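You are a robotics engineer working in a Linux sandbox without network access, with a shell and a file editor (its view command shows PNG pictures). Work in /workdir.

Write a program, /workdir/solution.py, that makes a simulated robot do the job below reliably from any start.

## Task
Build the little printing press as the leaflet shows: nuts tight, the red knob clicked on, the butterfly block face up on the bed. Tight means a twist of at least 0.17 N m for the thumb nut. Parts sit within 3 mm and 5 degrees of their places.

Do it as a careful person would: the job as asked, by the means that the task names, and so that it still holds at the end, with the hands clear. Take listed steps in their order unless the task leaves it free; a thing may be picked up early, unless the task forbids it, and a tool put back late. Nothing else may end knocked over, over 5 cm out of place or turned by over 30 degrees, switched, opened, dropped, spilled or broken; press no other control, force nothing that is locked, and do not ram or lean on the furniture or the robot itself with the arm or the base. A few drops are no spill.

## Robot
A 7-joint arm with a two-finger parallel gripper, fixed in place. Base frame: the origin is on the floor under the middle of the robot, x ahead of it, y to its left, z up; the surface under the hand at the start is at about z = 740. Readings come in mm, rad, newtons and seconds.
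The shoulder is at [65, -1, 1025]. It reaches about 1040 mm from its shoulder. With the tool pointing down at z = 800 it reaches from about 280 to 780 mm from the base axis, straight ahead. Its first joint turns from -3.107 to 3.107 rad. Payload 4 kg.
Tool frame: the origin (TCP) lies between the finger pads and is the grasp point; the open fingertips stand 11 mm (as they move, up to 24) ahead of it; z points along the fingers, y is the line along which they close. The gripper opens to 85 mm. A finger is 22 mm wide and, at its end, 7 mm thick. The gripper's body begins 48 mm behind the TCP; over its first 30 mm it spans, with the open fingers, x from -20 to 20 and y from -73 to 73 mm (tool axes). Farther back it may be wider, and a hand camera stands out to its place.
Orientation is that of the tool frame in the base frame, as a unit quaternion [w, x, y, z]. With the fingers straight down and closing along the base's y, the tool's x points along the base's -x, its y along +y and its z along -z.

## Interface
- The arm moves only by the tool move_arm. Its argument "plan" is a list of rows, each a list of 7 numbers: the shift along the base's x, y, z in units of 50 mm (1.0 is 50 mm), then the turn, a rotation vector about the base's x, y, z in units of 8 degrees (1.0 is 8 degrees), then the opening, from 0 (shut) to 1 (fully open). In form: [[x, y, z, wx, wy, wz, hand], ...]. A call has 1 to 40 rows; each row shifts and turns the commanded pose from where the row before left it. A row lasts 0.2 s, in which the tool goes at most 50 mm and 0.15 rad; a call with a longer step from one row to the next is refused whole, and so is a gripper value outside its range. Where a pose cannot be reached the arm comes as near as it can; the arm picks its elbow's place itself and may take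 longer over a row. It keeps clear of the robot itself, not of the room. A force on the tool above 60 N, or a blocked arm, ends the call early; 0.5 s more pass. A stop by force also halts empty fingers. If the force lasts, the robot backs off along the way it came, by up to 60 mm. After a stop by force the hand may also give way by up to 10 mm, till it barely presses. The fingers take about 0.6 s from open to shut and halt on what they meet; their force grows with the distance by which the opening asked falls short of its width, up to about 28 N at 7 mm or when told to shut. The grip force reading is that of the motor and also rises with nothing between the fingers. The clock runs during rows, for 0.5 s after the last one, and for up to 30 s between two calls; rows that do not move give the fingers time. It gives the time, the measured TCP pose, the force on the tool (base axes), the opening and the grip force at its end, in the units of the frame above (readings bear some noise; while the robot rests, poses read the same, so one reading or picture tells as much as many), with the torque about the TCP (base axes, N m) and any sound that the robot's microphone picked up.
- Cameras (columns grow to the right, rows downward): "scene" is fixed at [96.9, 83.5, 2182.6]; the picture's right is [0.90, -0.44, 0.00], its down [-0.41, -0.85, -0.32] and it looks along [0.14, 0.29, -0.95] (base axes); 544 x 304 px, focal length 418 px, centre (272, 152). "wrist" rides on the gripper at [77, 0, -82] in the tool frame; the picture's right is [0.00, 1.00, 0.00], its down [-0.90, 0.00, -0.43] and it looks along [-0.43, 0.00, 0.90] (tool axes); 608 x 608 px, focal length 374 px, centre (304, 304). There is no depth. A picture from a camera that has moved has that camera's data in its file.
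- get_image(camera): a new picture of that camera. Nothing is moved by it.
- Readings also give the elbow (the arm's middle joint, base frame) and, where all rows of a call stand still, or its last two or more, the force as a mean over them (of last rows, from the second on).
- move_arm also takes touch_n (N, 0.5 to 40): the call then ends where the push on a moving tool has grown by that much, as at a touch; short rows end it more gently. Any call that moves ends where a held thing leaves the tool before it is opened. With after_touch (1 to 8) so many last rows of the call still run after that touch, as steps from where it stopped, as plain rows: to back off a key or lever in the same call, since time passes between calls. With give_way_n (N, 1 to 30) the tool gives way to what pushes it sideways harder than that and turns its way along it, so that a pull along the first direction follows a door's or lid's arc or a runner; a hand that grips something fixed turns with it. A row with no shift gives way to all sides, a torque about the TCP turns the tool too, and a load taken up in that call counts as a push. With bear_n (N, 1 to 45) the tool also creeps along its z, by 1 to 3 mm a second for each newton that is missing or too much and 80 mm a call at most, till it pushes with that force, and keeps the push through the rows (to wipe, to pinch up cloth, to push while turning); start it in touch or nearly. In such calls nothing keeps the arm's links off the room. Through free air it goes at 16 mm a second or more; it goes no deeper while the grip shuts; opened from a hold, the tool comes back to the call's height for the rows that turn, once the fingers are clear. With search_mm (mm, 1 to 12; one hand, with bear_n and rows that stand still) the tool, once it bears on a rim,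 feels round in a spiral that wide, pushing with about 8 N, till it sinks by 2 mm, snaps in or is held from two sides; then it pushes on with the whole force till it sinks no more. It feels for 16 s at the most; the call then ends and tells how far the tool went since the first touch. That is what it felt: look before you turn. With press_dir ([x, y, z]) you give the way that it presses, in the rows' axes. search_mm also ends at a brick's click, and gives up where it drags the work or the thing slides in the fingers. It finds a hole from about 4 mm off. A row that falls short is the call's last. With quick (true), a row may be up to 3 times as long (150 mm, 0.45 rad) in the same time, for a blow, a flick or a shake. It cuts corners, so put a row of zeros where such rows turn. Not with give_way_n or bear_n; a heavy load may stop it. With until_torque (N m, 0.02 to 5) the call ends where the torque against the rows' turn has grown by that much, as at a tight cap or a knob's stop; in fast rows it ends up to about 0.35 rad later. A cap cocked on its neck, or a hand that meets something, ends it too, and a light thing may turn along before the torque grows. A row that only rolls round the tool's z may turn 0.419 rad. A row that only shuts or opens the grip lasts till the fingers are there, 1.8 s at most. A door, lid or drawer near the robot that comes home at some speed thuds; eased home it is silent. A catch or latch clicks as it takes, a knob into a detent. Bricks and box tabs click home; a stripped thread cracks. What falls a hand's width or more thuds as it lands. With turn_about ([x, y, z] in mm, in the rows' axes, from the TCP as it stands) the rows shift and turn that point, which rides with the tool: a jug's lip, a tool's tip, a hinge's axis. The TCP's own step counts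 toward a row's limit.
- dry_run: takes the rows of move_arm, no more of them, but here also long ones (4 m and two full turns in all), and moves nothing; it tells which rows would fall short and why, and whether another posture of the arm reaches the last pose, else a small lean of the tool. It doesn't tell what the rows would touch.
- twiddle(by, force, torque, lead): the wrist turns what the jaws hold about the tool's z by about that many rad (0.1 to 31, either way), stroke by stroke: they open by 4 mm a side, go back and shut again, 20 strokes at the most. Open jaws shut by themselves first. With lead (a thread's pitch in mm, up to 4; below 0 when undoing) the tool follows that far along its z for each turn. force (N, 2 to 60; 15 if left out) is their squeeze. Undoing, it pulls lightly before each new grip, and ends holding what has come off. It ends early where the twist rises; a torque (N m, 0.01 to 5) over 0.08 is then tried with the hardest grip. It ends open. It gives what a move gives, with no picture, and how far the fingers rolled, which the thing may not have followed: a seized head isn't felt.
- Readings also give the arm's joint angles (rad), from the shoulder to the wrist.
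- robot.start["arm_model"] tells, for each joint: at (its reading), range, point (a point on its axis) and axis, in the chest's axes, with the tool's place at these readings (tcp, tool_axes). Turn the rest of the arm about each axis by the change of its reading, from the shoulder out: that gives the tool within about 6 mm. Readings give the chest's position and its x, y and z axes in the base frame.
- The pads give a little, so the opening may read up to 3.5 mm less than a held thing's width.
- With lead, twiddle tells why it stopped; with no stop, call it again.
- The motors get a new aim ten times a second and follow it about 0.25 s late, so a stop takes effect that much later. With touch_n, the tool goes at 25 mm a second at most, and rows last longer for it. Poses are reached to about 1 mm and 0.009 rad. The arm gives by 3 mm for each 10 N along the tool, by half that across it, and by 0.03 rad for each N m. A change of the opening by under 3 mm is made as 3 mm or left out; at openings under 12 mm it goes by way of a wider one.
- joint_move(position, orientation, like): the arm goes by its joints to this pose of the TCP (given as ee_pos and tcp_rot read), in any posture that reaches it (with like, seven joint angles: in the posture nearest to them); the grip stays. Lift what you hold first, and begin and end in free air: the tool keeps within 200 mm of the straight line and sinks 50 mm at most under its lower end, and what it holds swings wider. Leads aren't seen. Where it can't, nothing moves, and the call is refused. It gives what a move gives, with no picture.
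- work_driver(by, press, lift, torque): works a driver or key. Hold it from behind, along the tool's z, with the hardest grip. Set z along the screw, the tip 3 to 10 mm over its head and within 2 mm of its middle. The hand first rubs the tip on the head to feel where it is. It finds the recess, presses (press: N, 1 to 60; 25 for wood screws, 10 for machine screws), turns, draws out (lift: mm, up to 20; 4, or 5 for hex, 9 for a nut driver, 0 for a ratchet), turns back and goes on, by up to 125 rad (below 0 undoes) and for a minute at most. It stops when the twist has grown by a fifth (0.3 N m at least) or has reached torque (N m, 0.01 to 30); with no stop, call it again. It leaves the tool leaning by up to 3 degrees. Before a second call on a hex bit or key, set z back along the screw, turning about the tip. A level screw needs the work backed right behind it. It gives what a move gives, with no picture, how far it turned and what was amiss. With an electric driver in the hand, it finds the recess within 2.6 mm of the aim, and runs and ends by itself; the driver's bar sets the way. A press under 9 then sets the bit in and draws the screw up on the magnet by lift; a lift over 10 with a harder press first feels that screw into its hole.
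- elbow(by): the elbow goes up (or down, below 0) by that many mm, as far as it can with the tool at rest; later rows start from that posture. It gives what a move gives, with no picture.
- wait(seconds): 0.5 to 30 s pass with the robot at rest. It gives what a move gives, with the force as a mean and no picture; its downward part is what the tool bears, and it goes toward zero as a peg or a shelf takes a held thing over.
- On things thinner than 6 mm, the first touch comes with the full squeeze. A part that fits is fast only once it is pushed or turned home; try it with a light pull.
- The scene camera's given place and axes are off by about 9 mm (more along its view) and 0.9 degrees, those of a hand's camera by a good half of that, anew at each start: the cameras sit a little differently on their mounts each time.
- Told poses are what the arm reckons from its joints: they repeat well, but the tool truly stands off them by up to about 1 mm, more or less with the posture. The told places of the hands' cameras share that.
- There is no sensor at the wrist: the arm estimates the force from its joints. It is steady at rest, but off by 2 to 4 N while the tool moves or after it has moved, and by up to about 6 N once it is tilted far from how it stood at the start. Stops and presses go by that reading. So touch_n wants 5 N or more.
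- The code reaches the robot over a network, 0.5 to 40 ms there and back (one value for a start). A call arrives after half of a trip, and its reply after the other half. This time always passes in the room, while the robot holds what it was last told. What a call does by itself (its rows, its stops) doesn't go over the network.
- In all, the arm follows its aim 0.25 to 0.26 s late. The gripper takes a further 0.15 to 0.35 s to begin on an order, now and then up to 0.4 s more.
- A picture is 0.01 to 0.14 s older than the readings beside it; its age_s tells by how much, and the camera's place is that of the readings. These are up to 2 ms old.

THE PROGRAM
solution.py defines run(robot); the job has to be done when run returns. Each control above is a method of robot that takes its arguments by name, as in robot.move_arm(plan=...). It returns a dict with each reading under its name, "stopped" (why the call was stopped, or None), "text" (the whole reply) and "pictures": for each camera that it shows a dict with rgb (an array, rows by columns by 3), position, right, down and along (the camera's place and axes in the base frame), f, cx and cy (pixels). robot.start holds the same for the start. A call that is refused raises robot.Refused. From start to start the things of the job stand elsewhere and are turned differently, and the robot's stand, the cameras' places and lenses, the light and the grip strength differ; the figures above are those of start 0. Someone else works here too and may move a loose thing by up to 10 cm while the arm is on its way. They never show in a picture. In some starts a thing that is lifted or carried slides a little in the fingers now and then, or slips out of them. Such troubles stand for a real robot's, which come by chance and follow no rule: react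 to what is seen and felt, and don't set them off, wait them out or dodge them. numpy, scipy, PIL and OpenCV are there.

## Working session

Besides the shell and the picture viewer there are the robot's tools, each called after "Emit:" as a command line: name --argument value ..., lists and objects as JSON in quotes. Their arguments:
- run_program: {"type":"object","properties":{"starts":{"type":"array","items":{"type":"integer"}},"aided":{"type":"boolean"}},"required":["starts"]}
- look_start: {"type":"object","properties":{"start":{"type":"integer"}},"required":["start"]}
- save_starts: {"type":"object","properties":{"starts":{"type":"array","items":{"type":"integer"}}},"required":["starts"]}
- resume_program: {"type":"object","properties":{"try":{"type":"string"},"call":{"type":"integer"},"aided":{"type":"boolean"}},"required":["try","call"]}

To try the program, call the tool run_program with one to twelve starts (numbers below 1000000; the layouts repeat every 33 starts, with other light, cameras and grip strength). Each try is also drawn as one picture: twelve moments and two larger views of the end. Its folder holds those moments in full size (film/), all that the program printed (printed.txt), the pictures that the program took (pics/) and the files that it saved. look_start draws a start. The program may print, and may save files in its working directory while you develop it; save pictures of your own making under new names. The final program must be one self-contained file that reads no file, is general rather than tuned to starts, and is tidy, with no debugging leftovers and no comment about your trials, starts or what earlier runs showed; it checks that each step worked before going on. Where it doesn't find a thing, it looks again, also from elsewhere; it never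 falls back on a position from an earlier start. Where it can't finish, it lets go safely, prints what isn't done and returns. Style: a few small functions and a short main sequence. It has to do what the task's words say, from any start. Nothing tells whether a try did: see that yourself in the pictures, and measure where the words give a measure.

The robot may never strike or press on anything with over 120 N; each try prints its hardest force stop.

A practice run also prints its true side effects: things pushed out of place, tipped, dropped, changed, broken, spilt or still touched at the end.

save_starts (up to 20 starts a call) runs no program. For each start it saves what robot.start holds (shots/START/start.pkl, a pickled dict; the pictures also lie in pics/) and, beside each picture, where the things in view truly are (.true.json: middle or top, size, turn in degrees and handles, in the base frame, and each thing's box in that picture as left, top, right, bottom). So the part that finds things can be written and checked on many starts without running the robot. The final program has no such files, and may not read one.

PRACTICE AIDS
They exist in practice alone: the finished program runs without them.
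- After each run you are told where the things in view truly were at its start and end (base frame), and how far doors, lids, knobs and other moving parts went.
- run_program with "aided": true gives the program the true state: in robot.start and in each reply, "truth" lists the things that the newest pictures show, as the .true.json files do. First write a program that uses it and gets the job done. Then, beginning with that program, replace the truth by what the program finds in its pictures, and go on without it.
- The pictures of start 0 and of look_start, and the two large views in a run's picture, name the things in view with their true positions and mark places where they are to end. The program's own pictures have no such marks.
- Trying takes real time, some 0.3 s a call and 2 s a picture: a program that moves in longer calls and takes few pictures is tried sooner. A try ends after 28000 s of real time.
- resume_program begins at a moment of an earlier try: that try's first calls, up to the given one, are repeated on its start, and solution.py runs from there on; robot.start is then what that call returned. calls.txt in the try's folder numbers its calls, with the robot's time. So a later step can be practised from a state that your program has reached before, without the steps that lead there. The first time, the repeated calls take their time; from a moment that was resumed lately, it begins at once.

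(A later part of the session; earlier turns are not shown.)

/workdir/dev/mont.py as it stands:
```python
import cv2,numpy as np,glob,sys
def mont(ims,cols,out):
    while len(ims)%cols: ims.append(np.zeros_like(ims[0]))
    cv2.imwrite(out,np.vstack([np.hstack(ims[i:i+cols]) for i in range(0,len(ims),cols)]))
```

```bash
cd /workdir && cat src/70_skills.py src/80_main.py; cat build.sh dev/hook.py dev/m_full.py dev/m_chaos.py
```

```text
# ---------------------------------------------------------------- taking and placing

THREAD, SNUG, TIGHT = 5.8, 0.18, 0.3


class Hold:
    """A part in the fingers: its width there, its pose T in the tool's frame, and the two poses at the taking."""

    def __init__(self, thing, width, T):
        self.thing, self.kind, self.width, self.T = thing, thing.kind, width, T
        self.source, self.tool = thing.T, thing.T @ inv(T)


def levelled(cell, thing, T, quality, views):
    """The pose set exactly level and on the ground, where the part lies so."""
    kind, up = thing.kind, max(FACES, key=lambda up: T[2, :3] @ up)
    tilt, found = swing(T[:3, :3] @ up, Z), 0
    level = nudge(T, np.r_[O, tilt])
    lying = grounded(kind, level, relief(T[:3, 3], cell.ground[:2])[2])
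    if apart(level, lying) < 5:
        level, found = fit(kind.shape, lying, views, LEVEL, (3, 2, 1.5, 1), cell.bodies(thing))
    note("levelled", round(norm(tilt)), round(quality, 2), round(found, 2))
    if norm(tilt) > (18 if found > quality - 0.05 else 5):
        return T
    return pose(level[:3, 3], cell.board[:3, :3]) if kind is NUT and up[2] > 0 else level


def examine(cell, thing):
    """Looks at a part from close by, from two sides: at the knob from both its faces, to see which has the hub."""
    kind, spot, others = thing.kind, thing.T[:3, 3], cell.bodies(thing)
    sides = [(heading(thing.T[:3, 0] * s) - bearing(spot), -10) if kind is KNOB else (50 * s, 0) for s in SIDES]
    views = [cell.look(spot, 160 + kind.size, *side) for side in sides]
    if angle(*(view.T[:3, 3] - spot for view in views)) < 18:
        views.append(cell.look(spot, 160 + kind.size, 0, 50))
    rivals = {t.kind for t in cell.loose() if t.kind.colours[0] == kind.colours[0]}
    seen = [t for rival in rivals for t in locate(rival, spot, views, cell.ground, others)]
    seen.append(sighting(kind, *fit(kind.shape, thing.T, views, LOOSE, covers=others), views))
    best = max(seen, key=lambda t: t.merit)
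    note("examine", kind.name, best.kind.name, round(best.quality, 2), round(best.merit), np.round(offset(thing.T, best.T)[:3], 1), round(angle(best.T[:3, 2], Z)))
    if best.kind is not kind or best.quality < 0.5 or best.merit < 30:
        raise Trouble(f"the {kind.name} is no longer where it was")
    seen = [sighting(kind, *fit(kind.shape, best.T @ turn, views, LOOSE, covers=others), views) for turn in kind.likenesses]
    note("likenesses", sorted({(round(t.merit), round(angle(t.T[:3, 2], best.T[:3, 2]) / 90), round(angle(t.T[:3, 0], best.T[:3, 0]) / 90)) for t in seen})[::-1][:6])
    best = max(seen, key=lambda t: t.merit)
    thing.T = levelled(cell, thing, cell.topside(kind, best.T), best.quality, views)


def seize(cell, thing, grip, width):
    """Grasps the part, after a last look at it."""
    arm, kind = cell.arm, thing.kind
    cell.travel(back(thing.T @ grip, 45), opening_for(width))
    spread = (3, 3, 0.02, 0.02, 0.02, 0.02 if kind is NUT else 3)
    lengthways = apply(pose(turn=Z * heading((thing.T @ grip)[:3, 0])), lattice(kind.size // 2, 0, 1))
    T, quality = seek(kind.shape, [thing.T], lengthways, [cell.snap()], spread, cell.bodies(thing))
    note("last look", round(quality, 2), np.round(offset(thing.T, T), 1))
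    if quality < 0.4 or apart(T, thing.T) > 8:
        raise Trouble(f"the {kind.name} is no longer where it was")
    thing.T, tool = T, T @ grip
    arm.follow([back(tool, 42)], step=13)
    blocked = arm.push(42 * tool[:3, 2], 8) and apart(arm.T, tool) > 2
    if blocked or not -4.5 < arm.grip(0) - width < 2.5:
        note("opening", arm.reply["opening"], blocked, np.round(offset(tool, arm.T), 1))
        arm.grip(opening_for(width))
        arm.follow([back(tool, 45)], step=13)
        raise Trouble(f"the fingers missed the {kind.name}")
    cell.hold = Hold(thing, width, nudge(inv(grip), offset(inv(grip), inv(arm.T) @ T) * (1, 0, 1, 0, 1, 0)))


def take(cell, thing, grip, width):
    seize(cell, thing, grip, width)
    if cell.arm.push(Z * 25, 16):
        release(cell)
        raise Trouble(f"the {thing.kind.name} is stuck")


def release(cell):
    arm, hold = cell.arm, cell.hold
    hold.thing.T, cell.hold = arm.T @ hold.T, None
    arm.grip(hold.width + 6)
    arm.follow([back(arm.aim, 45)], step=13, rest=1)


def see_held(hold, view):
    """Finds how the part sits in the fingers: as it was grasped, unless a slide explains the picture clearly better."""
    shape, T = hold.kind.shape, view.tool @ hold.T
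    kept = fit(shape, T, [view], (2, 0.3, 0.02, 0.2, 0.02, 0.2), (4, 3, 2, 1.5, 1, 1), frame=view.tool)
    pivot = view.tool @ pose(Z * (fingertip(hold.width) - 6))
    poses = [pivot @ pose(turn=Y * a) @ inv(pivot) @ T for a in range(-24, 25, 2)]
    moves = lattice(max(9, hold.kind.size // 3), 0, 1, np.arange(-3, 15)) @ view.tool[:3, :3].T
    slid = seek(shape, poses, moves, [view], (3, 0.3, 3, 0.2, 3, 0.2), frame=view.tool)
    U, quality = slid if slid[1] > kept[1] + 0.1 else kept
    note("held", "SLID" * (U is slid[0]), *[f"{q:.2f} {np.round(offset(hold.T, inv(view.tool) @ V)[[0, 2, 4]], 1)}" for V, q in (kept, slid)])
    hold.thing.T, hold.T = U, inv(view.tool) @ U
    return quality


def usable(cell, tool):
    """Whether the hand can get there with what it holds."""
    span, _, flex, _ = posture(tool)
    return span < 728 and flex < 115 and cell.room(tool, cell.hold.width, cell.hold.thing, 1) > -1


def set_down(cell, T, tool):
    """Leaves the held part in the pose T; where it has slid too far for that, with the tool in its planned pose."""
    arm, hold = cell.arm, cell.hold
    cell.travel(pose(Z * 40) @ tool)
    see_held(hold, cell.snap())
    arm.follow([pose(Z * 30) @ (T @ inv(hold.T) if usable(cell, T @ inv(hold.T)) else tool)], step=13)
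    arm.push(Z * -30.5, 6)
    release(cell)


def put_back(cell):
    """Takes what is still in the fingers back to where it came from."""
    if cell.hold and cell.hold.thing.place is not None:
        release(cell)
    if cell.hold and cell.holds():
        set_down(cell, cell.hold.source, cell.hold.tool)
    cell.hold = None


def fetch(cell, kind, at):
    """Takes such a part by a grasp that will put it in its place, and gives that place.

    Where need be, the part is first turned or brought nearer, or a neighbour is moved out of the way.
    """
    for _ in range(7):
        goal = cell.base.T @ pose(at)
        parts = sorted((t for t in cell.loose() if t.kind is kind), key=lambda t: apart(t.T, goal))
        if not parts:
            raise Trouble(f"no {kind.name} was found")
        neighbours = [t for t in cell.loose() if t.kind is not kind and apart(t.T, parts[0].T) < (kind.size + t.kind.size) / 2 + 25]
        for thing in parts + sorted(neighbours, key=lambda t: apart(t.T, parts[0].T)):
            examine(cell, thing)
            plan = thing.kind is kind and plan_build(cell, thing, thing.T, goal)
            if plan:
                take(cell, thing, plan[0], kind.grip)
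                return inv(cell.base.T) @ plan[1]
            plan = plan_shift(cell, thing, thing.T, goal if thing.kind is kind else cell.base.T @ pose(dict(STEPS)[thing.kind]))
            if plan:
                grip, width, T = plan
                note("shift", thing.kind.name, width, round(angle(T[:3, 2], Z)), round(angle((thing.T @ grip)[:3, 2], -Z)), round(angle((T @ grip)[:3, 2], -Z)))
                take(cell, thing, grip, width)
                set_down(cell, T, T @ grip)
                thing.T = settled(thing.kind, thing.T)
                break
        else:
            break
    raise Trouble(f"the {kind.name} can't be taken")


# ---------------------------------------------------------------- building the press


def see_base(cell, views, site=None):
    """Fits the base anew, best near the site."""
    T, quality = fit(BASE.shape, cell.base.T, views, (4, 4, 0.02, 0.01, 0.01, 0.5), covers=cell.bodies(cell.base), focus=site)
    note("base", round(quality, 2), np.round(offset(cell.base.T, T)[[0, 1, 5]], 1))
    if quality < 0.4:
        raise Trouble("the base is no longer where it was")
    cell.set_base(T)


def guide_for(cell, kind, place):
    """The built-in part that a bearing or the knob has to fit."""
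    guides = [t for t in cell.things if t.kind is {BEARING: FRAME, KNOB: DRIVE}.get(kind)]
    return min(guides, key=lambda t: apart(t.place, place), default=None)


def see_stub(cell, place):
    """Finds the end of the drive roller, which the knob will hide."""
    roller, site = guide_for(cell, KNOB, place), (cell.base.T @ place)[:3, 3]
    views = [cell.look(site, 190, heading(cell.base.T[:3, 0]) - bearing(site) + turn) for turn in (-35, 35)]
    see_base(cell, views)
    roller.T, quality = fit(DRIVE.shape, cell.base.T @ roller.place, views, (1, 1, 1, 0.01, 0.01, 0.01), covers=cell.bodies(roller), focus=site)
    note("stub", round(quality, 2), np.round(offset(roller.place, inv(cell.base.T) @ roller.T), 1))


def sight(cell, place):
    """From a picture of the held part and the press: the tool's pose with the part in its place."""
    view, hold, kind = cell.snap(), cell.hold, cell.hold.kind
    if not cell.holds() or see_held(hold, view) < 0.4:
        raise Trouble(f"the {kind.name} has slipped")
    see_base(cell, [view], (cell.base.T @ place)[:3, 3] + Z * (kind.entry + kind.shape.low[2]) * (kind is not KNOB))
    goal, guide = cell.base.T @ place, guide_for(cell, kind, place)
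    if guide:
        nominal = cell.base.T @ guide.place
        if kind is BEARING:
            guide.T, _ = fit(FRAME.shape, nominal, [view], (1, 1, 0.02, 0.02, 0.02, 1), covers=cell.bodies(guide), focus=goal[:3, 3])
        goal = guide.T @ inv(nominal) @ goal
    if not usable(cell, goal @ inv(hold.T)):
        raise Trouble(f"the {kind.name} sits badly in the fingers")
    return goal @ inv(hold.T)


def work_in(arm, kind, tool, way):
    """Pushes the held part in; where it catches, presses a little, or feels for the hole. Gives the way that is left."""
    def left():
        return way @ offset(tool, arm.T)[:3]
    for attempt in range(5):
        arm.push(way * -(left() + 1), 7)
        note("insert", kind.name, attempt, round(left(), 1), np.round(offset(tool, arm.T), 1), arm.reply["contact_force"], arm.heard)
        caught = left()
        if caught < kind.seat:
            break
        arm.push(way * -3.5, 10)
        note("press", round(caught - left(), 1))
        if left() > caught - 2:
            arm.feel(-way)
    return left()


def click_on(arm, tool, way):
    """Pushes the knob home till it is heard to snap, and draws the roller back to its middle."""
    for force in (12, 18, 25):
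        if not arm.heard:
            arm.push(way * -(2 + force / 3), force)
            note("push", force, round(way @ offset(tool, arm.T)[:3], 1), arm.reply["contact_force"], arm.heard)
    arm.follow([tool], step=2)
    note("pull", round(way @ offset(tool, arm.T)[:3], 1), arm.reply["contact_force"], arm.heard)
    return "snap" in arm.heard and "pop" not in arm.heard


def insert(cell, place):
    """Brings the held part into its place. A nut that sinks past the thread is upside down and comes out again."""
    arm, hold, kind = cell.arm, cell.hold, cell.hold.kind
    way = way_in(kind, cell.base.T)
    cell.travel(pose(way * (kind.entry + 20)) @ cell.base.T @ place @ inv(hold.T))
    tool = sight(cell, place)
    arm.follow([pose(way * (kind.entry + 5)) @ tool], step=5, rest=1)
    arm.heard = ""
    with suppress(Trouble):
        left = work_in(arm, kind, tool, way)
        if kind is NUT and left < THREAD / 2:
            hold.T, hold.source = hold.T @ OVER, hold.source @ OVER
        elif left < kind.seat and (kind is not KNOB or click_on(arm, tool, way)):
            hold.thing.place = place
            return
    note("out", arm.reply["stopped"])
    arm.follow([pose(way * (kind.entry + 10)) @ tool], step=8)
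    raise Trouble(f"the {kind.name} doesn't go into its place")


def tighten(cell, nut):
    """Runs a nut down its thread till it is snug, and gives it a short last pull, which may end in a slip."""
    arm, left = cell.arm, THREAD
    site = nut.place[:3, 3] + Z * (fingertip(NUT.grip) - 4)
    over = apply(cell.base.T, site + Z * 45)
    cell.travel(pose(over) @ down(bearing(over)), NUT.grip + 8)
    see_base(cell, [cell.snap()], nut.T[:3, 3])
    at = apply(cell.base.T, site)
    for _ in range(9):
        turn, snug = arm.screw(at + Z * np.clip(left, 0, 2.6), np.clip(2 * np.pi * left + 3, 6, 31), SNUG)
        left = 0 if snug else left - turn / (2 * np.pi)
        if snug and (arm.screw(at, 0.7, TIGHT)[1] or turn < 0.2):
            return arm.follow([back(arm.aim, 45)], step=13)
    raise Trouble("a thumb nut doesn't come tight")


def centre(cell, bed):
    """Slides the bed along its supports till it is seen to lie in the middle."""
    ends = [grasp(Y * 86 * s, X * side, -Z, BED.grip, 2) for s in SIDES for side in SIDES]
    for _ in range(3):
        views = [cell.look(bed.T[:3, 3], 260, turn) for turn in (-50, 50)]
        see_base(cell, views)
        goal = cell.base.T @ bed.place
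        bed.T, quality = seek(BED.shape, [goal], lattice(0, 30, 1) @ goal[:3, :3].T, views, LEVEL, cell.bodies(bed))
        miss = goal[:3, 1] * (goal[:3, 1] @ offset(bed.T, goal)[:3])
        grips = [grip for grip in ends if leeway(cell, bed, bed.T @ grip, BED.grip) > 0]
        note("centre", np.round(offset(bed.place, inv(cell.base.T) @ bed.T), 1), round(quality, 2), len(grips))
        if norm(miss) < 1.2 or quality < 0.5 or not grips:
            return
        seize(cell, bed, min(grips, key=lambda grip: strain(bed.T @ grip)), BED.grip)
        cell.arm.shift(miss)
        release(cell)


def misfit(kind, T, goal):
    """How far any corner of the part is from where it belongs."""
    corners = kind.shape.corners if kind.axis is None else np.outer(kind.shape.corners @ kind.axis, kind.axis)
    return norm(apply(T, corners) - apply(goal, corners), axis=1).max()


def in_place(cell, thing, views, play=0):
    """Whether the pictures show the part in its place, or up to `play` above it."""
    kind, goal = thing.kind, cell.base.T @ thing.place
    for U in (pose(Z * z) @ goal for z in range(0, play + 1, 3)):
        T, quality = fit(kind.shape, U, views, (2, 2, 0.7, 1.5, 1.5, 2), covers=cell.bodies(thing))
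        note("SEATED", kind.name, np.round(offset(thing.place, inv(cell.base.T) @ T), 1), round(quality, 2), round(misfit(kind, T, U), 1))
        if quality > 0.4 and misfit(kind, T, U) < 3.5:
            return True
    return False


def seated(cell, thing, play=0):
    """Whether the part is seen in its place from one side or another."""
    thing.T = cell.base.T @ thing.place
    for turn in (0, 60, -60):
        views = [cell.look(thing.T[:3, 3], 230, turn)]
        see_base(cell, views, thing.T[:3, 3])
        if in_place(cell, thing, views, play):
            return True
    return False


def build(cell, kind, at):
    """One step of the leaflet, or what is left of it."""
    if not cell.built(at):
        if kind is KNOB:
            see_stub(cell, pose(at))
        insert(cell, fetch(cell, kind, at))
        release(cell)
    thing = cell.built(at)
    if kind is BED:
        centre(cell, thing)
    if not seated(cell, thing, 6 * (kind is NUT)):
        thing.place = None
        raise Trouble(f"the {kind.name} doesn't sit in its place")
    if kind is NUT:
        tighten(cell, thing)


def front(cell, views):
    """The base serves either way round. The knob goes to the side with the yellow splash, if the arm reaches there."""
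    def merit(T):
        splash = apply(T, grid(np.arange(45, 60), np.arange(-82, -70), 15.7))
        knobs = [T @ pose(dict(STEPS)[KNOB] + X * margin) for margin in (-6, 6)]
        return (all(any(ways_to_build(KNOB, grip, knob) for grip in KNOB.grasps) for knob in knobs)
                + mosaic(views, [painted(view, BRASS, cell.wood) for view in views], splash)[0].mean())
    return max((cell.base.T @ turn for turn in BASE.turns), key=merit)
# ---------------------------------------------------------------- the main sequence

TURNS = (0, 35, -35, 15, -15)


def prepare(cell):
    """Finds the base and the parts; where that fails, looks again with the hand turned."""
    for turn in TURNS:
        with suppress(Trouble, cell.robot.Refused):
            views = cell.explore(turn)
            cell.base.T = front(cell, views)
            return cell.take_stock(views)
    raise Trouble("the base wasn't found")


def persist(cell, kind, at):
    """Does a step; after a mishap, frees the hand, looks the table over, and does it again."""
    for turn in (None, *TURNS, *TURNS):
        save_state(cell, len(cell.things) - len(cell.loose()))
        try:
            if turn is not None:
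                put_back(cell)
                cell.survey(turn)
            return build(cell, kind, at)
        except (Trouble, cell.robot.Refused) as trouble:
            why = str(trouble)
            note("TROUBLE", kind.name, why)
    raise Trouble(why)


def inspect(cell):
    """Looks at the finished press and reports any part that is out of its place."""
    views = [cell.look(apply(cell.base.T, Z * 80), 250, turn) for turn in (-60, 0, 60)]
    see_base(cell, views)
    for thing in cell.things:
        if not in_place(cell, thing, views) and not seated(cell, thing):
            print(f"Not sure: a {thing.kind.name} isn't seen in its place.")


def run(robot):
    cell, steps = Cell(robot), list(STEPS)
    try:
        prepare(cell)
        while steps:
            persist(cell, *steps[0])
            steps.pop(0)
        inspect(cell)
    except (Trouble, robot.Refused) as trouble:
        print(f"Stopped: {trouble}. Not done:", ", ".join(kind.name for kind, _ in steps) or "the last look")
        with suppress(Trouble, robot.Refused):
            put_back(cell)
    with suppress(Trouble, robot.Refused):
        cell.arm.follow([cell.raised(cell.arm.aim, CRUISE + 60)])
#!/bin/bash
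# build.sh [dev main file] [python assignments]  -> solution.py
cd /workdir
python - "$@" <<'PY'
import sys,glob
s="\n\n".join(open(f).read().strip("\n")+"\n" for f in sorted(glob.glob("src/*.py")))
if len(sys.argv)>1:
    s+=open("dev/hook.py").read()+"\nSTATE=None\nLAST=15\n"
    for a in sys.argv[2:]:
        if a.startswith("resume="):
            import pickle,base64
            folder,step=a[7:].split(":")
            st=[x for x in pickle.load(open(glob.glob(f"runs/{folder}*/log.pkl")[0],"rb"))["states"] if x["step"]==eval(step)][-1]
            print("resume at call",st["n"]); s+=f"STATE={base64.b64encode(pickle.dumps(st))!r}\n"
        else: s+=a+"\n"
    s+=open(sys.argv[1]).read()
open("solution.py","w").write(s)
PY


# ================================================================ development only
import pickle as _pickle, base64 as _b64, time as _time, traceback as _tb
KINDS_BY_NAME = {"side frame": FRAME, "drive roller": DRIVE, "press bed": BED, "top roller": ROLLER, "bearing block": BEARING,
                 "bridge bar": BAR, "thumb nut": NUT, "drive knob": KNOB, "butterfly printing block": BLOCK}
_ALL = {k.name: k for k in KINDS_BY_NAME.values()}
LOG = dict(calls=[], fits=[], states=[], truth=[])


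class Recorder:
    def __init__(self, robot):
        self._r, self.start, self.Refused, self.n = robot, robot.start, robot.Refused, 0
        LOG["truth"].append((0, robot.start.get("truth")))

    def __getattr__(self, name):
        f = getattr(self._r, name)

        def call(**k):
            r = f(**k)
            self.n += 1
            for p in (r.get("pictures") or {}).values():
                p["n"] = self.n
            if r.get("truth"):
                LOG["truth"].append((self.n, r["truth"]))
            LOG["calls"].append((self.n, name, {a: (b if a != "plan" else np.float32(b)) for a, b in k.items()},
                                 {a: b for a, b in r.items() if a not in ("pictures", "truth")}))
            return r
        return call


_View_init = View.__init__


def _init(self, picture, *a, **k):
    _View_init(self, picture, *a, **k)
    self.n = picture.get("n", 0)


View.__init__ = _init
_fit = fit


def _shape_name(shape):
    return next((n for n, k in _ALL.items() if k.shape is shape), "base" if shape is BASE.shape else "other")


def fit(shape, T, views, *a, **k):
    U, q = _fit(shape, T, views, *a, **k)
    import sys
    LOG["fits"].append((sys._getframe(1).f_code.co_name, _shape_name(shape), T, U, q, [(v.n, v.T.copy()) for v in views]))
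    return U, q


def save_state(cell, step):
    s = dict(step=step, n=cell.robot.n, skew=cell.skew, board=cell.board, base=cell.base.T, aim=cell.arm.aim, opening=cell.arm.opening, wood=cell.wood,
             leaflet=cell.leaflet[0][1], things=[(t.kind.name, t.T, t.place) for t in cell.things])
    LOG["states"].append(_pickle.loads(_pickle.dumps(s)))


def load_state(cell, s):
    cell.skew, cell.base, cell.wood, cell.leaflet = s["skew"], Thing(BASE, s["base"]), s["wood"], [(LEAFLET, s["leaflet"])]
    cell.arm.aim, cell.arm.opening = s["aim"], s["opening"]
    cell.set_board(s["board"])
    cell.things = []
    for name, T, place in s["things"]:
        cell.things.append(Thing(_ALL[name], T)); cell.things[-1].place = place


def note(*a):
    last = next((c for c in LOG["calls"][::-1] if "time_s" in c[3]), (0, 0, 0, dict(time_s=0)))
    LOG.setdefault("notes", []).append(f"{len(LOG['calls'])} t{last[3]['time_s']:.0f} " + " ".join(str(x) for x in a))


def dump():
    _pickle.dump(LOG, open("log.pkl", "wb"))
    open("notes.txt", "w").write("\n".join(LOG.get("notes", [])) + "\n")


np.set_printoptions(suppress=True, linewidth=200)


_run = run


def run(robot):
    try:
        _run(Recorder(robot))
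    except Exception:
        note(_tb.format_exc()); print(_tb.format_exc()[-500:])
    print(sum("TROUBLE" in n for n in LOG["notes"]), "troubles")
    dump()


# practice only: lets parts fall at random on their way to the press
_insert, _rng, _seen = insert, None, set()


def insert(cell, place):
    arm, hold = cell.arm, cell.hold
    key = (hold.kind.name, *np.round(place[:3, 3]))
    if key not in _seen and hold.kind not in (DRIVE, ROLLER, KNOB) and _rng.random() < 0.55:
        _seen.add(key)
        arm.follow([cell.raised(arm.aim)])
        path = arc(arm.aim, cell.raised(cell.base.T @ place @ inv(hold.T)))
        path = [T for T in path if norm((T[:3, 3] - cell.base.T[:3, 3])[:2]) > 95] or [arm.aim]
        k = _rng.integers(len(path))
        arm.follow(path[:k + 1])
        arm.grip(hold.width + 3)
        note("DROP", hold.kind.name, np.round(inv(cell.base.T) @ arm.T)[:3, 3])
        cell.hold = None
        raise Trouble("dropped")
    _seen.add(key)
    _insert(cell, place)


_run = run


def run(robot):
    global _rng
    _rng = np.random.default_rng(int(robot.start["pictures"]["scene"]["rgb"].sum()))
    try:
        _run(Recorder(robot))
    except Exception:
        note(_tb.format_exc()); print(_tb.format_exc()[-500:])
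    print(sum("TROUBLE" in n for n in LOG["notes"]), "troubles")
    dump()
```

```bash
cd /workdir && ls runs | tail -24; cat dev/ctx.py; cat dev/v5.py; cat dev/last.py; cat dev/rev.py | head -80
```

```text
025_start261
025_start263
026_start249
027_start249
028_start264
028_start272
028_start273
028_start274
028_start278
028_start281
028_start282
028_start284
028_start291
028_start292
029_start265
029_start266
029_start267
029_start268
029_start280
029_start283
029_start286
029_start288
029_start290
029_start295
"""notes before a call, and the true track of a kind"""
import sys,glob,pickle
name,a,b=sys.argv[1],int(sys.argv[2]),int(sys.argv[3]); d=glob.glob(f'/workdir/runs/{name}*')[0]; L=pickle.load(open(d+'/log.pkl','rb'))
for l in L['notes']:
    if a<=int(l.split()[0])<=b and 'likeness' not in l: print(' ',l[:150])
if len(sys.argv)>4:
    seen=set()
    for n,ts in L['truth']:
        for t in ts or []:
            k=(tuple(t['centre']),t.get('yaw'),t.get('tilt'))
            if sys.argv[4] in t['name'] and k not in seen:
                seen.add(k)
                if a<=n<=b: print('   true',n,*k)
exec(open('/workdir/dev/rev.py').read())
# v5.py half size cols RUN:n RUN:n ...
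half,size,cols=map(int,sys.argv[1:4]); ims=[]; runs={}
for a in sys.argv[4:]:
    name,n=a.split(':'); n=int(n); r=runs.setdefault(name,None) or Run(name); runs[name]=r
    n=max(m for m in r.ns if m<=n)
    fs=[f for f in r.fits if any(m==n for m,_ in f[5])]
    if not fs: ims.append(draw(r.view(n),[],None,304,size)); continue
    v=r.view(n,[T for m,T in fs[-1][5] if m==n][0]); best={}
    for f in fs:
        if f[1] in SH and (f[1] not in best or f[4]>best[f[1]][4]): best[f[1]]=f
    c=[f[3][:3,3] for f in best.values() if f[1]!='base']
    ims.append(draw(v,[(SH[f[1]],f[3]) for f in best.values()],c[0] if c and half<300 else None,half,size))
mont(ims,cols,'/workdir/pics/a.png')
exec(open('/workdir/dev/rev.py').read())
# last.py RUN:n ... whole pictures without overlays
ims=[]
for a in sys.argv[3:]:
    name,n=a.split(':'); r=Run(name); n=max(m for m in r.ns if m<=int(n)); ims.append(draw(r.view(n),[],None,304,int(sys.argv[1])))
mont(ims,int(sys.argv[2]),'/workdir/pics/a.png')
"""review of a run: overlays of the logged fits"""
import sys,pickle,glob,json;sys.path.insert(0,'/workdir/dev')
from mont import *
for f in sorted(glob.glob('/workdir/src/*.py')): exec(open(f).read())
exec(open('/workdir/dev/hook.py').read().split('class Recorder')[0])
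np.set_printoptions(suppress=True,precision=2,linewidth=200)
SH={n:k.shape for n,k in _ALL.items()}; SH['base']=BASE.shape
class Run:
    def __init__(s,name):
        s.dir=glob.glob(f'/workdir/runs/{name}*')[0]; s.log=pickle.load(open(s.dir+'/log.pkl','rb'))
        s.calls={c[0]:c for c in s.log['calls']}; s.fits=s.log['fits']
        pics=sorted(glob.glob(s.dir+'/pics/*_wrist.png'),key=lambda f:int(f.split('/')[-1].split('_')[0]))
        ns=[c[0] for c in s.log['calls'] if c[1]=='get_image' and c[2]['camera']=='wrist']
        s.ns=ns; s.pics=dict(zip(ns[::-1],pics[::-1])); s.pics[0]=pics[0]
    def picture(s,n):
        f=s.pics[n][:-4]
        j=json.load(open(f+'.json')); 
        p=dict(rgb=cv2.imread(f+'.png')[:,:,::-1].copy())
        p.update(j); return p
    def view(s,n,T=None,skew=np.eye(4)):
        op=[c[3]['opening'] for c in s.log['calls'] if c[0]<=n and 'opening' in c[3]]
        v=View(s.picture(n),skew,op[-1] if op else 85); v.n=n
        if T is not None: v.T=T
        return v
def draw(v,items,centre=None,half=150,size=500):
    c=np.array([304,304]) if centre is None else v.pixels(centre)
    k=size/(2*half); M=np.array([[k,0,size/2-k*c[0]],[0,k,size/2-k*c[1]]])
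    im=cv2.warpAffine(np.uint8(v.image[:,:,::-1]),M,(size,size),flags=cv2.INTER_CUBIC)
    for i,(shape,T) in enumerate(items):
        idx=v.outline(shape,T,[o for j,o in enumerate(items) if j!=i])
        for p in v.pixels(apply(T,shape.points[idx])):
            q=M@np.r_[p,1]; cv2.circle(im,(int(q[0]*8),int(q[1]*8)),8,[(0,255,0),(255,0,255),(0,255,255),(255,255,0)][i%4],-1,cv2.LINE_AA,3)
    cv2.putText(im,str(getattr(v,'n','')),(4,16),0,.5,(255,255,255),2);cv2.putText(im,str(getattr(v,'n','')),(4,16),0,.5,(0,0,0),1)
    return im
def show(run,ns,half=150,size=500,cols=3,out='/workdir/pics/a.png',centre=True):
    ims=[]
    for n in ns:
        fs=[f for f in run.fits if any(m==n for m,_ in f[5])]
        if not fs: ims.append(draw(run.view(n),[],None,304,size)); continue
        v=run.view(n,[T for m,T in fs[-1][5] if m==n][0])
        items=[(SH[f[1]],f[3]) for f in fs if f[1] in SH]
        c=[f[3][:3,3] for f in fs if f[1]!='base']
        ims.append(draw(v,items,c[0] if c and centre else None,half,size))
    mont(ims,cols,out)
def note(*a): print('   note',*a)
def cell_at(r,n):
    """the cell as it was at the last saved state before call n, with the later examinations put in"""
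    s=[s for s in r.log['states'] if s['n']<n][-1]; cell=Cell.__new__(Cell); cell.hold=None
    cell.skew,cell.base,cell.wood,cell.leaflet=s['skew'],Thing(BASE,s['base']),s['wood'],[(LEAFLET,s['leaflet'])]; cell.set_board(s['board']); cell.things=[]
    for name,T,place in s['things']: cell.things.append(Thing(_ALL[name],T)); cell.things[-1].place=place
    for f in r.fits:
        if f[0] in('examine','levelled') and s['n']<f[5][0][0]<=n:
            t=min((t for t in cell.loose() if t.kind.name==f[1]),key=lambda t:apart(t.T,f[3])); t.T=upright(t.kind,f[3]); cell.last=t
    return cell
```

```bash
cd /workdir && grep -n -E "DROP|TROUBLE|shift" runs/029_start265/notes.txt | cut -c1-110 | head -60
```

```text
6:41 t115 shift side frame 72 0 15 15
12:63 t164 shift side frame 14 0 10 10
28:114 t263 DROP side frame [182. -31. 240.]
29:114 t263 TROUBLE side frame dropped
37:145 t339 shift bearing block 21 0 0 0
52:185 t429 shift thumb nut 23 0 0 0
67:222 t533 shift bed 58 0 0 0
82:258 t622 shift bed 58 0 0 0
97:294 t708 shift bed 58 0 0 0
112:330 t793 shift bed 58 0 0 0
127:366 t882 shift bed 58 0 0 0
130:381 t906 TROUBLE side frame the side frame can't be taken
144:422 t1015 shift bed 58 0 0 0
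159:460 t1104 shift bed 58 0 0 0
174:496 t1188 shift bed 58 0 0 0
189:532 t1276 shift bed 58 0 0 0
204:568 t1366 shift bed 58 0 0 0
219:604 t1453 shift bed 58 0 0 0
234:640 t1537 shift bed 58 0 0 0
237:655 t1559 TROUBLE side frame the side frame can't be taken
248:688 t1659 shift bed 58 0 0 0
260:716 t1732 shift bed 58 0 0 0
272:744 t1811 shift bed 58 0 0 0
284:772 t1877 shift bed 58 0 0 0
296:800 t1939 shift bed 58 0 0 0
308:828 t2001 shift bed 58 0 0 0
320:856 t2064 shift bed 58 0 0 0
323:871 t2086 TROUBLE side frame the side frame can't be taken
334:904 t2184 shift bed 58 0 0 0
346:934 t2267 shift bed 58 0 0 0
358:962 t2342 shift bed 58 0 0 0
370:990 t2418 shift bed 58 0 0 0
382:1018 t2493 shift bed 58 0 0 0
394:1046 t2559 shift bed 58 0 0 0
406:1074 t2631 shift bed 58 0 0 0
409:1089 t2654 TROUBLE side frame the side frame can't be taken
420:1122 t2762 shift bed 58 0 0 0
432:1150 t2837 shift bed 58 0 0 0
444:1178 t2915 shift bed 58 0 0 0
456:1206 t2991 shift bed 58 0 0 0
468:1234 t3067 shift bed 58 0 0 0
480:1262 t3146 shift bed 58 0 0 0
492:1290 t3222 shift bed 58 0 0 0
495:1305 t3245 TROUBLE side frame the side frame can't be taken
500:1330 t3301 shift side frame 72 180 31 57
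504:1351 t3360 TROUBLE side frame the side frame is no longer where it was
509:1375 t3420 shift side frame 72 0 30 60
511:1378 t3431 TROUBLE side frame the side frame is no longer where it was
516:1403 t3497 shift side frame 72 0 30 60
518:1406 t3508 TROUBLE side frame the side frame is no longer where it was
523:1431 t3570 shift side frame 72 0 30 60
550:1507 t3719 DROP bed [117. -17. 174.]
551:1507 t3719 TROUBLE bed dropped
559:1538 t3788 shift bridge bar 72 0 0 0
568:1566 t3837 shift bridge bar 14 0 0 0
571:1575 t3856 TROUBLE bed the fingers missed the bridge bar
579:1604 t3928 shift top roller 30 0 0 0
588:1628 t3979 shift top roller 30 0 0 0
597:1652 t4021 shift top roller 30 0 0 0
606:1676 t4064 shift top roller 30 0 0 0
```

```bash
cd /workdir && python dev/ctx.py 029_start265 114 150 "side frame" | cut -c1-140; python dev/ctx.py 029_start265 1305 1440 "side frame" | cut -c1-140; python dev/ctx.py 029_start265 1500 1570 "press bed" | cut -c1-140; ls runs/029_start265 runs/029_start265/film
```

```text
  114 t263 DROP side frame [182. -31. 240.]
  114 t263 TROUBLE side frame dropped
  134 t288 found 15
  138 t322 examine side frame side frame 0.7 355 [ 0.4 -0.4 -0.4] 93
  138 t322 levelled 11 0.7 0.52
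  145 t339 examine bearing block bearing block 0.75 108 [-0.1 -0.3  0.5] 1
  145 t339 levelled 7 0.71 0.69
  145 t339 shift bearing block 21 0 0 0
  149 t348 last look 0.8 [-0.3 -0.4  0.  -0.   0.  -0.1]
   true 114 (302.0, 599.0, 766.0) 71.0 93
   true 115 (302.0, 600.0, 766.0) 71.0 93
  1305 t3245 TROUBLE side frame the side frame can't be taken
  1326 t3270 found 15
  1330 t3301 examine side frame side frame 0.7 366 [ 0.3  0.  -0.1] 93
  1330 t3301 levelled 10 0.69 0.54
  1330 t3301 shift side frame 72 180 31 57
  1333 t3327 last look 0.55 [-1.6  0.9  0.  -0.  -0.   0.4]
  1341 t3341 held SLID 0.46 [ 0. -0.  0.] 0.83 [ 1.2 -1.   1.2]
  1351 t3360 examine side frame side frame 0.43 35 [ 26.5   4.6 -36.3] 88
  1351 t3360 TROUBLE side frame the side frame is no longer where it was
  1371 t3383 found 15
  1375 t3420 examine side frame side frame 0.68 335 [0.2 0.1 0.3] 93
  1375 t3420 levelled 3 0.68 0.63
  1375 t3420 shift side frame 72 0 30 60
  1378 t3431 last look 0.4 [-3.7 -1.7 -0.  -0.   0.  -0.1]
  1378 t3431 TROUBLE side frame the side frame is no longer where it was
  1399 t3461 found 15
  1403 t3497 examine side frame side frame 0.67 320 [0. 0. 1.] 93
  1403 t3497 levelled 3 0.67 0.63
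  1403 t3497 shift side frame 72 0 30 60
  1406 t3508 last look 0.4 [-2.6 -1.1 -0.   0.   0.  -0. ]
  1406 t3508 TROUBLE side frame the side frame is no longer where it was
  1427 t3535 found 15
  1431 t3570 examine side frame side frame 0.68 325 [0.3 0.5 0.4] 93
  1431 t3570 levelled 3 0.68 0.63
  1431 t3570 shift side frame 72 0 30 60
  1434 t3581 last look 0.44 [-3.3 -1.6 -0.  -0.   0.  -0. ]
   true 1336 (303.0, 602.0, 765.0) 81.0 94
   true 1337 (304.0, 602.0, 791.0) 81.0 94
   true 1338 (304.0, 601.0, 913.0) 81.0 94
   true 1339 (301.0, 613.0, 946.0) -171.0 179
   true 1340 (300.0, 613.0, 838.0) -171.0 179
   true 1342 (301.0, 613.0, 826.0) -171.0 180
   true 1343 (301.0, 613.0, 805.0) -171.0 180
   true 1344 (353.0, 626.0, 759.0) -162.0 93
   true 1438 (353.0, 626.0, 784.0) -162.0 93
   true 1439 (352.0, 627.0, 912.0) -162.0 93
   true 1440 (238.0, 640.0, 940.0) -46.0 3
  1500 t3709 last look 0.72 [-0.4 -0.4 -0.  -0.   0.   0. ]
  1507 t3719 DROP bed [117. -17. 174.]
  1507 t3719 TROUBLE bed dropped
  1527 t3743 found 15
  1531 t3776 examine bed bed 0.73 282 [-0.   0.   0.6] 1
  1531 t3776 levelled 1 0.73 0.7
  1538 t3788 examine bridge bar bridge bar 0.85 274 [ 0.1 -0.4 -0.1] 1
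  1538 t3788 levelled 1 0.85 0.84
  1538 t3788 shift bridge bar 72 0 0 0
  1542 t3799 last look 0.85 [-0.4 -0.1  0.  -0.  -0.  -0. ]
  1550 t3810 held  0.88 [-0.2  0.  -0. ] 0.87 [-0.3  0.1 -0.1]
  1559 t3825 examine bed bed 0.76 330 [-0.2 -0.2  0.9] 0
  1559 t3825 levelled 0 0.76 0.74
  1566 t3837 examine bridge bar bridge bar 0.88 315 [-0.1  1.1  0.4] 1
  1566 t3837 levelled 1 0.88 0.87
  1566 t3837 shift bridge bar 14 0 0 0
  1570 t3848 last look 0.8 [-0.2  0.3 -0.   0.  -0.  -0.2]
   true 1506 (386.0, 442.0, 905.0) -34.0 0
   true 1507 (389.0, 446.0, 753.0) -34.0 0
runs/029_start265:
calls.txt
film
film.png
log.pkl
notes.txt
pics
printed.txt
solution.py

runs/029_start265/film:
00_0s.png
01_115s.png
02_318s.png
03_665s.png
04_1156s.png
05_1807s.png
06_2489s.png
07_3787s.png
08_4424s.png
09_5168s.png
10_6354s.png
11_7106s.png
```

```bash
cd /workdir && OMP_NUM_THREADS=1 python dev/v5.py 304 500 3 029_start265:137 029_start265:1328 029_start265:1372 029_start265:1530 029_start280:9999 029_start288:9999
```

```text
(no output)
```

View /workdir/pics/a.png

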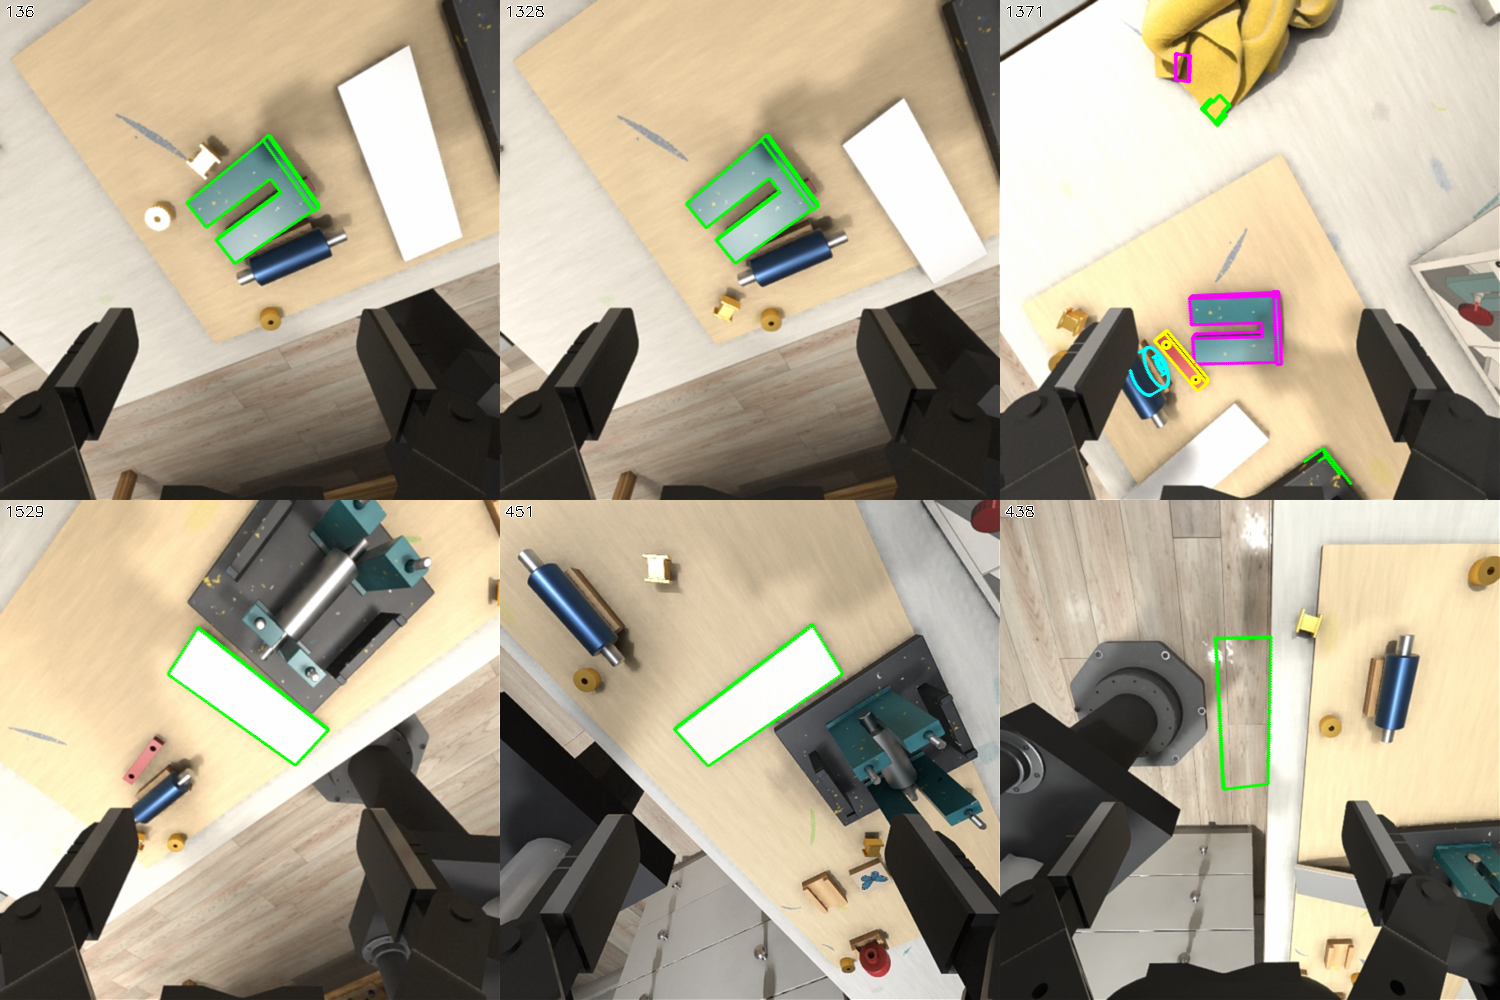

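```bash
cd /workdir && grep -E "DROP|TROUBLE|shift" runs/029_start288/notes.txt | cut -c1-100 | head -12; python dev/ctx.py 029_start288 150 240 "press bed" | grep -E "true|DROP|examine bed" | cut -c1-120 | tail -8; for s in 295 268; do echo == $s; grep -E "DROP|TROUBLE|shift" runs/029_start$s/notes.txt | grep -v " dropped" | cut -c1-90; done; ls runs/029_start288/film
```

```text
41 t115 shift side frame 72 0 10 10
71 t171 DROP side frame [-128.  -50.  240.]
71 t171 TROUBLE side frame dropped
120 t267 shift side frame 72 0 10 10
198 t426 DROP bed [ -49. -106.  174.]
198 t426 TROUBLE bed dropped
222 t486 TROUBLE bed the bed is no longer where it was
246 t546 TROUBLE bed the bed is no longer where it was
270 t594 TROUBLE bed the bed is no longer where it was
294 t658 TROUBLE bed the bed is no longer where it was
318 t708 TROUBLE bed the bed is no longer where it was
342 t769 TROUBLE bed the bed is no longer where it was
  188 t406 examine bed bed 0.82 376 [ 0.  -0.2 -0.3] 3
  198 t426 DROP bed [ -49. -106.  174.]
  222 t486 examine bed bed 0.42 24 [  6.3 -11.7 -13.7] 10
   true 195 (349.0, 364.0, 779.0) 56.0 0
   true 196 (349.0, 364.0, 906.0) 56.0 0
   true 197 (424.0, 417.0, 902.0) 98.0 3
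   true 198 (390.0, 356.0, 786.0) 143.0 21
== 295
41 t115 shift side frame 72 0 10 10
71 t174 DROP side frame [-103.   -1.  239.]
97 t234 shift side frame 72 0 10 10
146 t370 TROUBLE side frame the side frame doesn't go into its place
183 t471 shift side frame 72 0 7 1
236 t663 TROUBLE side frame the side frame doesn't go into its place
300 t874 TROUBLE side frame the side frame doesn't go into its place
364 t1080 TROUBLE side frame the side frame doesn't go into its place
425 t1274 TROUBLE side frame the side frame doesn't go into its place
491 t1485 TROUBLE side frame the side frame doesn't go into its place
538 t1612 DROP side frame [120.  -3. 241.]
562 t1669 shift side frame 72 0 30 53
611 t1798 TROUBLE side frame the side frame doesn't go into its place
644 t1874 shift side frame 72 90 0 10
664 t1928 shift side frame 72 0 35 55
715 t2026 DROP side frame [-212.   -9.  239.]
742 t2087 shift side frame 72 90 0 0
763 t2131 shift side frame 72 0 35 55
888 t2353 DROP bearing block [ 136. -147.  186.]
915 t2410 shift bearing block 22 12 10 44
947 t2474 TROUBLE bearing block stopped in row 1: the held thing left the tool; the comman
986 t2552 DROP bearing block [-122.  -61.  186.]
1043 t2653 shift bearing block 21 0 15 15
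1078 t2711 DROP bearing block [-121.  -76.  186.]
1165 t2851 DROP bridge bar [-238.   35.  176.]
1266 t3178 DROP thumb nut [174.  39. 176.]
1304 t3241 DROP thumb nut [131.  37. 177.]
1381 t3536 DROP thumb nut [154.   8. 176.]
1416 t3594 TROUBLE thumb nut stopped in row 1: the held thing left the tool; the commanded
1455 t3660 DROP thumb nut [113.  19. 177.]
1521 t3934 shift thumb nut 23 17 15 25
1633 t4308 DROP butterfly block [152. -93. 173.]
== 268
70 t159 DROP side frame [126.  28. 240.]
199 t378 DROP bearing block [-159.   62.  186.]
226 t426 shift bearing block 22 12 20 58
287 t526 DROP bearing block [142. -37. 185.]
314 t578 shift bearing block 21 12 25 53
375 t677 DROP bridge bar [127. -18. 175.]
425 t766 DROP bridge bar [-268.   88.  175.]
495 t890 shift butterfly block 46 0 0 0
530 t948 DROP bridge bar [100.  -7. 176.]
557 t992 shift bridge bar 14 0 13 2
619 t1088 DROP thumb nut [-159.  121.  176.]
696 t1381 DROP thumb nut [ 180. -144.  176.]
723 t1425 shift thumb nut 23 30 0 60
764 t1500 TROUBLE thumb nut the thumb nut doesn't go into its place
800 t1554 shift thumb nut 23 90 35 55
824 t1608 shift thumb nut 23 30 30 30
898 t1898 DROP thumb nut [-390.  -61.  176.]
984 t2222 DROP thumb nut [293. -18. 176.]
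1022 t2283 DROP thumb nut [111. -10. 176.]
00_0s.png
01_27s.png
02_65s.png
03_126s.png
04_159s.png
05_222s.png
06_264s.png
07_348s.png
08_435s.png
09_590s.png
10_822s.png
11_993s.png
```

```bash
cd /workdir && python dev/ctx.py 029_start295 60 240 "side frame" | cut -c1-150 | grep -v -E "levelled|press " | awk '/true/{c++; if(c>40) next} {print}' | head -100
```

```text
  61 t158 examine side frame side frame 0.85 456 [-0.2  0.1 -0.5] 0
  64 t163 last look 0.8 [ 0.2 -0.4 -0.  -0.   0.   0.4]
  71 t174 DROP side frame [-103.   -1.  239.]
  71 t174 TROUBLE side frame dropped
  91 t197 found 14
  97 t234 examine side frame side frame 0.83 457 [-0.3 -0.1 -0.6] 0
  97 t234 shift side frame 72 0 10 10
  100 t242 last look 0.78 [ 0.4  0.2 -0.  -0.   0.   0. ]
  108 t258 held SLID 0.66 [ 0.6  0.  -0. ] 0.81 [-0.1  0.6 -0.2]
  117 t271 examine side frame side frame 0.85 450 [-0.2  0.2 -0.7] 0
  120 t276 last look 0.87 [ 0.2 -0.1 -0.  -0.   0.  -0.2]
  127 t287 held  0.73 [ 0.6  0.  -0. ] 0.78 [ 0.3  0.5 -0. ]
  127 t287 base 0.73 [0.6 0.6 0.2]
  129 t291 insert side frame 0 100.4 [ -0.4   0.3 100.4   0.3  -0.2   0. ] [-0.2, -1.3, 1.8] 
  132 t303 insert side frame 1 13.7 [ 0.7 -0.5 13.7  0.5  0.8 -0. ] [-1.0, 0.5, -0.4] 
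  135 t321 insert side frame 2 12.8 [ 0.  -0.1 12.8  0.2  0.6 -0.7] [0.7, 0.0, -1.4] 
  138 t340 insert side frame 3 11.0 [-0.3  0.1 11.  -0.2 -0.   0.7] [1.3, 1.0, 0.0] 
  141 t347 insert side frame 4 11.2 [ 0.3  0.4 11.2 -0.1  0.5  1.8] [-0.6, 0.1, -0.8] 
  143 t364 out None
  144 t368 LAG [-2.9  1.4 -5.2 -0.2  0.3  0.5] 0
  145 t369 LAG [-2.9  1.3 -6.  -0.2  0.3  0.5] 2
  146 t370 TROUBLE side frame the side frame doesn't go into its place
  150 t377 held SLID 0.56 [-0.7  0.   0. ] 0.86 [-1.  -3.1 -0.3]
  175 t408 found 15
  179 t443 examine side frame side frame 0.79 554 [-0.6  0.2 -0.7] 79
  183 t471 examine side frame side frame 0.85 449 [0.1 0.5 1.4] 7
  183 t471 shift side frame 72 0 7 1
  186 t488 last look 0.75 [ 0.1  0.1 -0.  -0.  -0.   0.7]
  194 t503 held SLID 0.65 [ 0.4  0.  -0. ] 0.86 [-0.2  0.8 -0.1]
  203 t516 examine side frame side frame 0.79 549 [0.1 0.1 0.5] 79
  207 t548 examine side frame side frame 0.86 473 [ 0.9  0.8 -0.2] 0
  210 t554 last look 0.83 [-0.2 -0.3 -0.  -0.   0.   0.1]
  217 t569 held SLID 0.48 [ 0.7 -0.   0. ] 0.78 [ 0.6  6.4 -0.1]
  217 t569 base 0.8 [ 0.3 -0.  -0.1]
  219 t572 insert side frame 0 100.0 [  0.1   0.1 100.    0.2   0.   -0. ] [-0.4, -0.2, -1.0] 
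  222 t584 insert side frame 1 13.4 [ 0.6 -0.7 13.4  1.  -0.1 -0.3] [-0.1, 0.0, -0.2] 
  225 t603 insert side frame 2 12.3 [-0.5  0.4 12.3  0.8 -1.2 -0.9] [1.5, -1.0, -0.9] 
  228 t621 insert side frame 3 11.5 [-0.8  0.6 11.5  1.8 -0.8  0.5] [1.1, -2.2, 0.1] 
  231 t640 insert side frame 4 10.1 [-1.2  1.1 10.1  1.4 -0.6 -1.4] [-0.3, -1.8, -0.1] 
  233 t657 out None
  234 t661 LAG [-7.9  6.7 -3.9  0.4  0.5  0.8] 0
  235 t662 LAG [-8.   6.8 -3.9  0.3  0.4  1. ] 2
  236 t663 TROUBLE side frame the side frame doesn't go into its place
  240 t672 held SLID 0.54 [-2.6  0.  -0. ] 0.84 [-4.1 -1.1 -3.5]
   true 67 (311.0, 560.0, 795.0) -114.0 0
   true 68 (311.0, 559.0, 820.0) -114.0 0
   true 69 (311.0, 559.0, 943.0) -114.0 0
   true 70 (421.0, 483.0, 944.0) -67.0 0
   true 71 (442.0, 466.0, 795.0) -44.0 29
   true 103 (731.0, 306.0, 795.0) -142.0 0
   true 104 (731.0, 305.0, 820.0) -142.0 0
   true 105 (726.0, 302.0, 943.0) -142.0 0
   true 106 (311.0, 559.0, 944.0) -114.0 0
   true 107 (311.0, 560.0, 835.0) -114.0 0
   true 109 (311.0, 560.0, 826.0) -114.0 0
   true 125 (312.0, 559.0, 943.0) -114.0 0
   true 126 (463.0, 443.0, 945.0) -45.0 0
   true 128 (463.0, 442.0, 930.0) -45.0 0
   true 129 (464.0, 443.0, 912.0) -45.0 0
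   true 131 (430.0, 479.0, 771.0) -45.0 85
   true 131 (464.0, 442.0, 828.0) -45.0 1
   true 132 (431.0, 479.0, 772.0) -45.0 90
   true 132 (464.0, 442.0, 825.0) -45.0 1
   true 133 (431.0, 479.0, 772.0) -154.0 90
   true 134 (431.0, 479.0, 772.0) 45.0 90
   true 134 (464.0, 442.0, 825.0) -46.0 0
   true 135 (430.0, 479.0, 772.0) -45.0 88
   true 135 (464.0, 442.0, 826.0) -46.0 0
   true 136 (431.0, 479.0, 772.0) -130.0 90
   true 137 (431.0, 479.0, 772.0) 117.0 90
   true 137 (464.0, 442.0, 825.0) -45.0 0
   true 138 (431.0, 479.0, 772.0) -20.0 90
   true 138 (464.0, 442.0, 825.0) -44.0 0
   true 139 (431.0, 479.0, 772.0) 180.0 90
   true 140 (464.0, 442.0, 826.0) -44.0 0
   true 141 (431.0, 479.0, 772.0) -80.0 90
   true 142 (431.0, 479.0, 772.0) -137.0 90
   true 143 (431.0, 479.0, 772.0) -171.0 90
   true 144 (430.0, 479.0, 769.0) -45.0 79
   true 144 (461.0, 443.0, 933.0) -45.0 0
   true 145 (461.0, 443.0, 932.0) -45.0 0
   true 146 (464.0, 442.0, 938.0) -46.0 1
   true 147 (464.0, 442.0, 947.0) -46.0 1
   true 148 (312.0, 559.0, 947.0) -115.0 0
```

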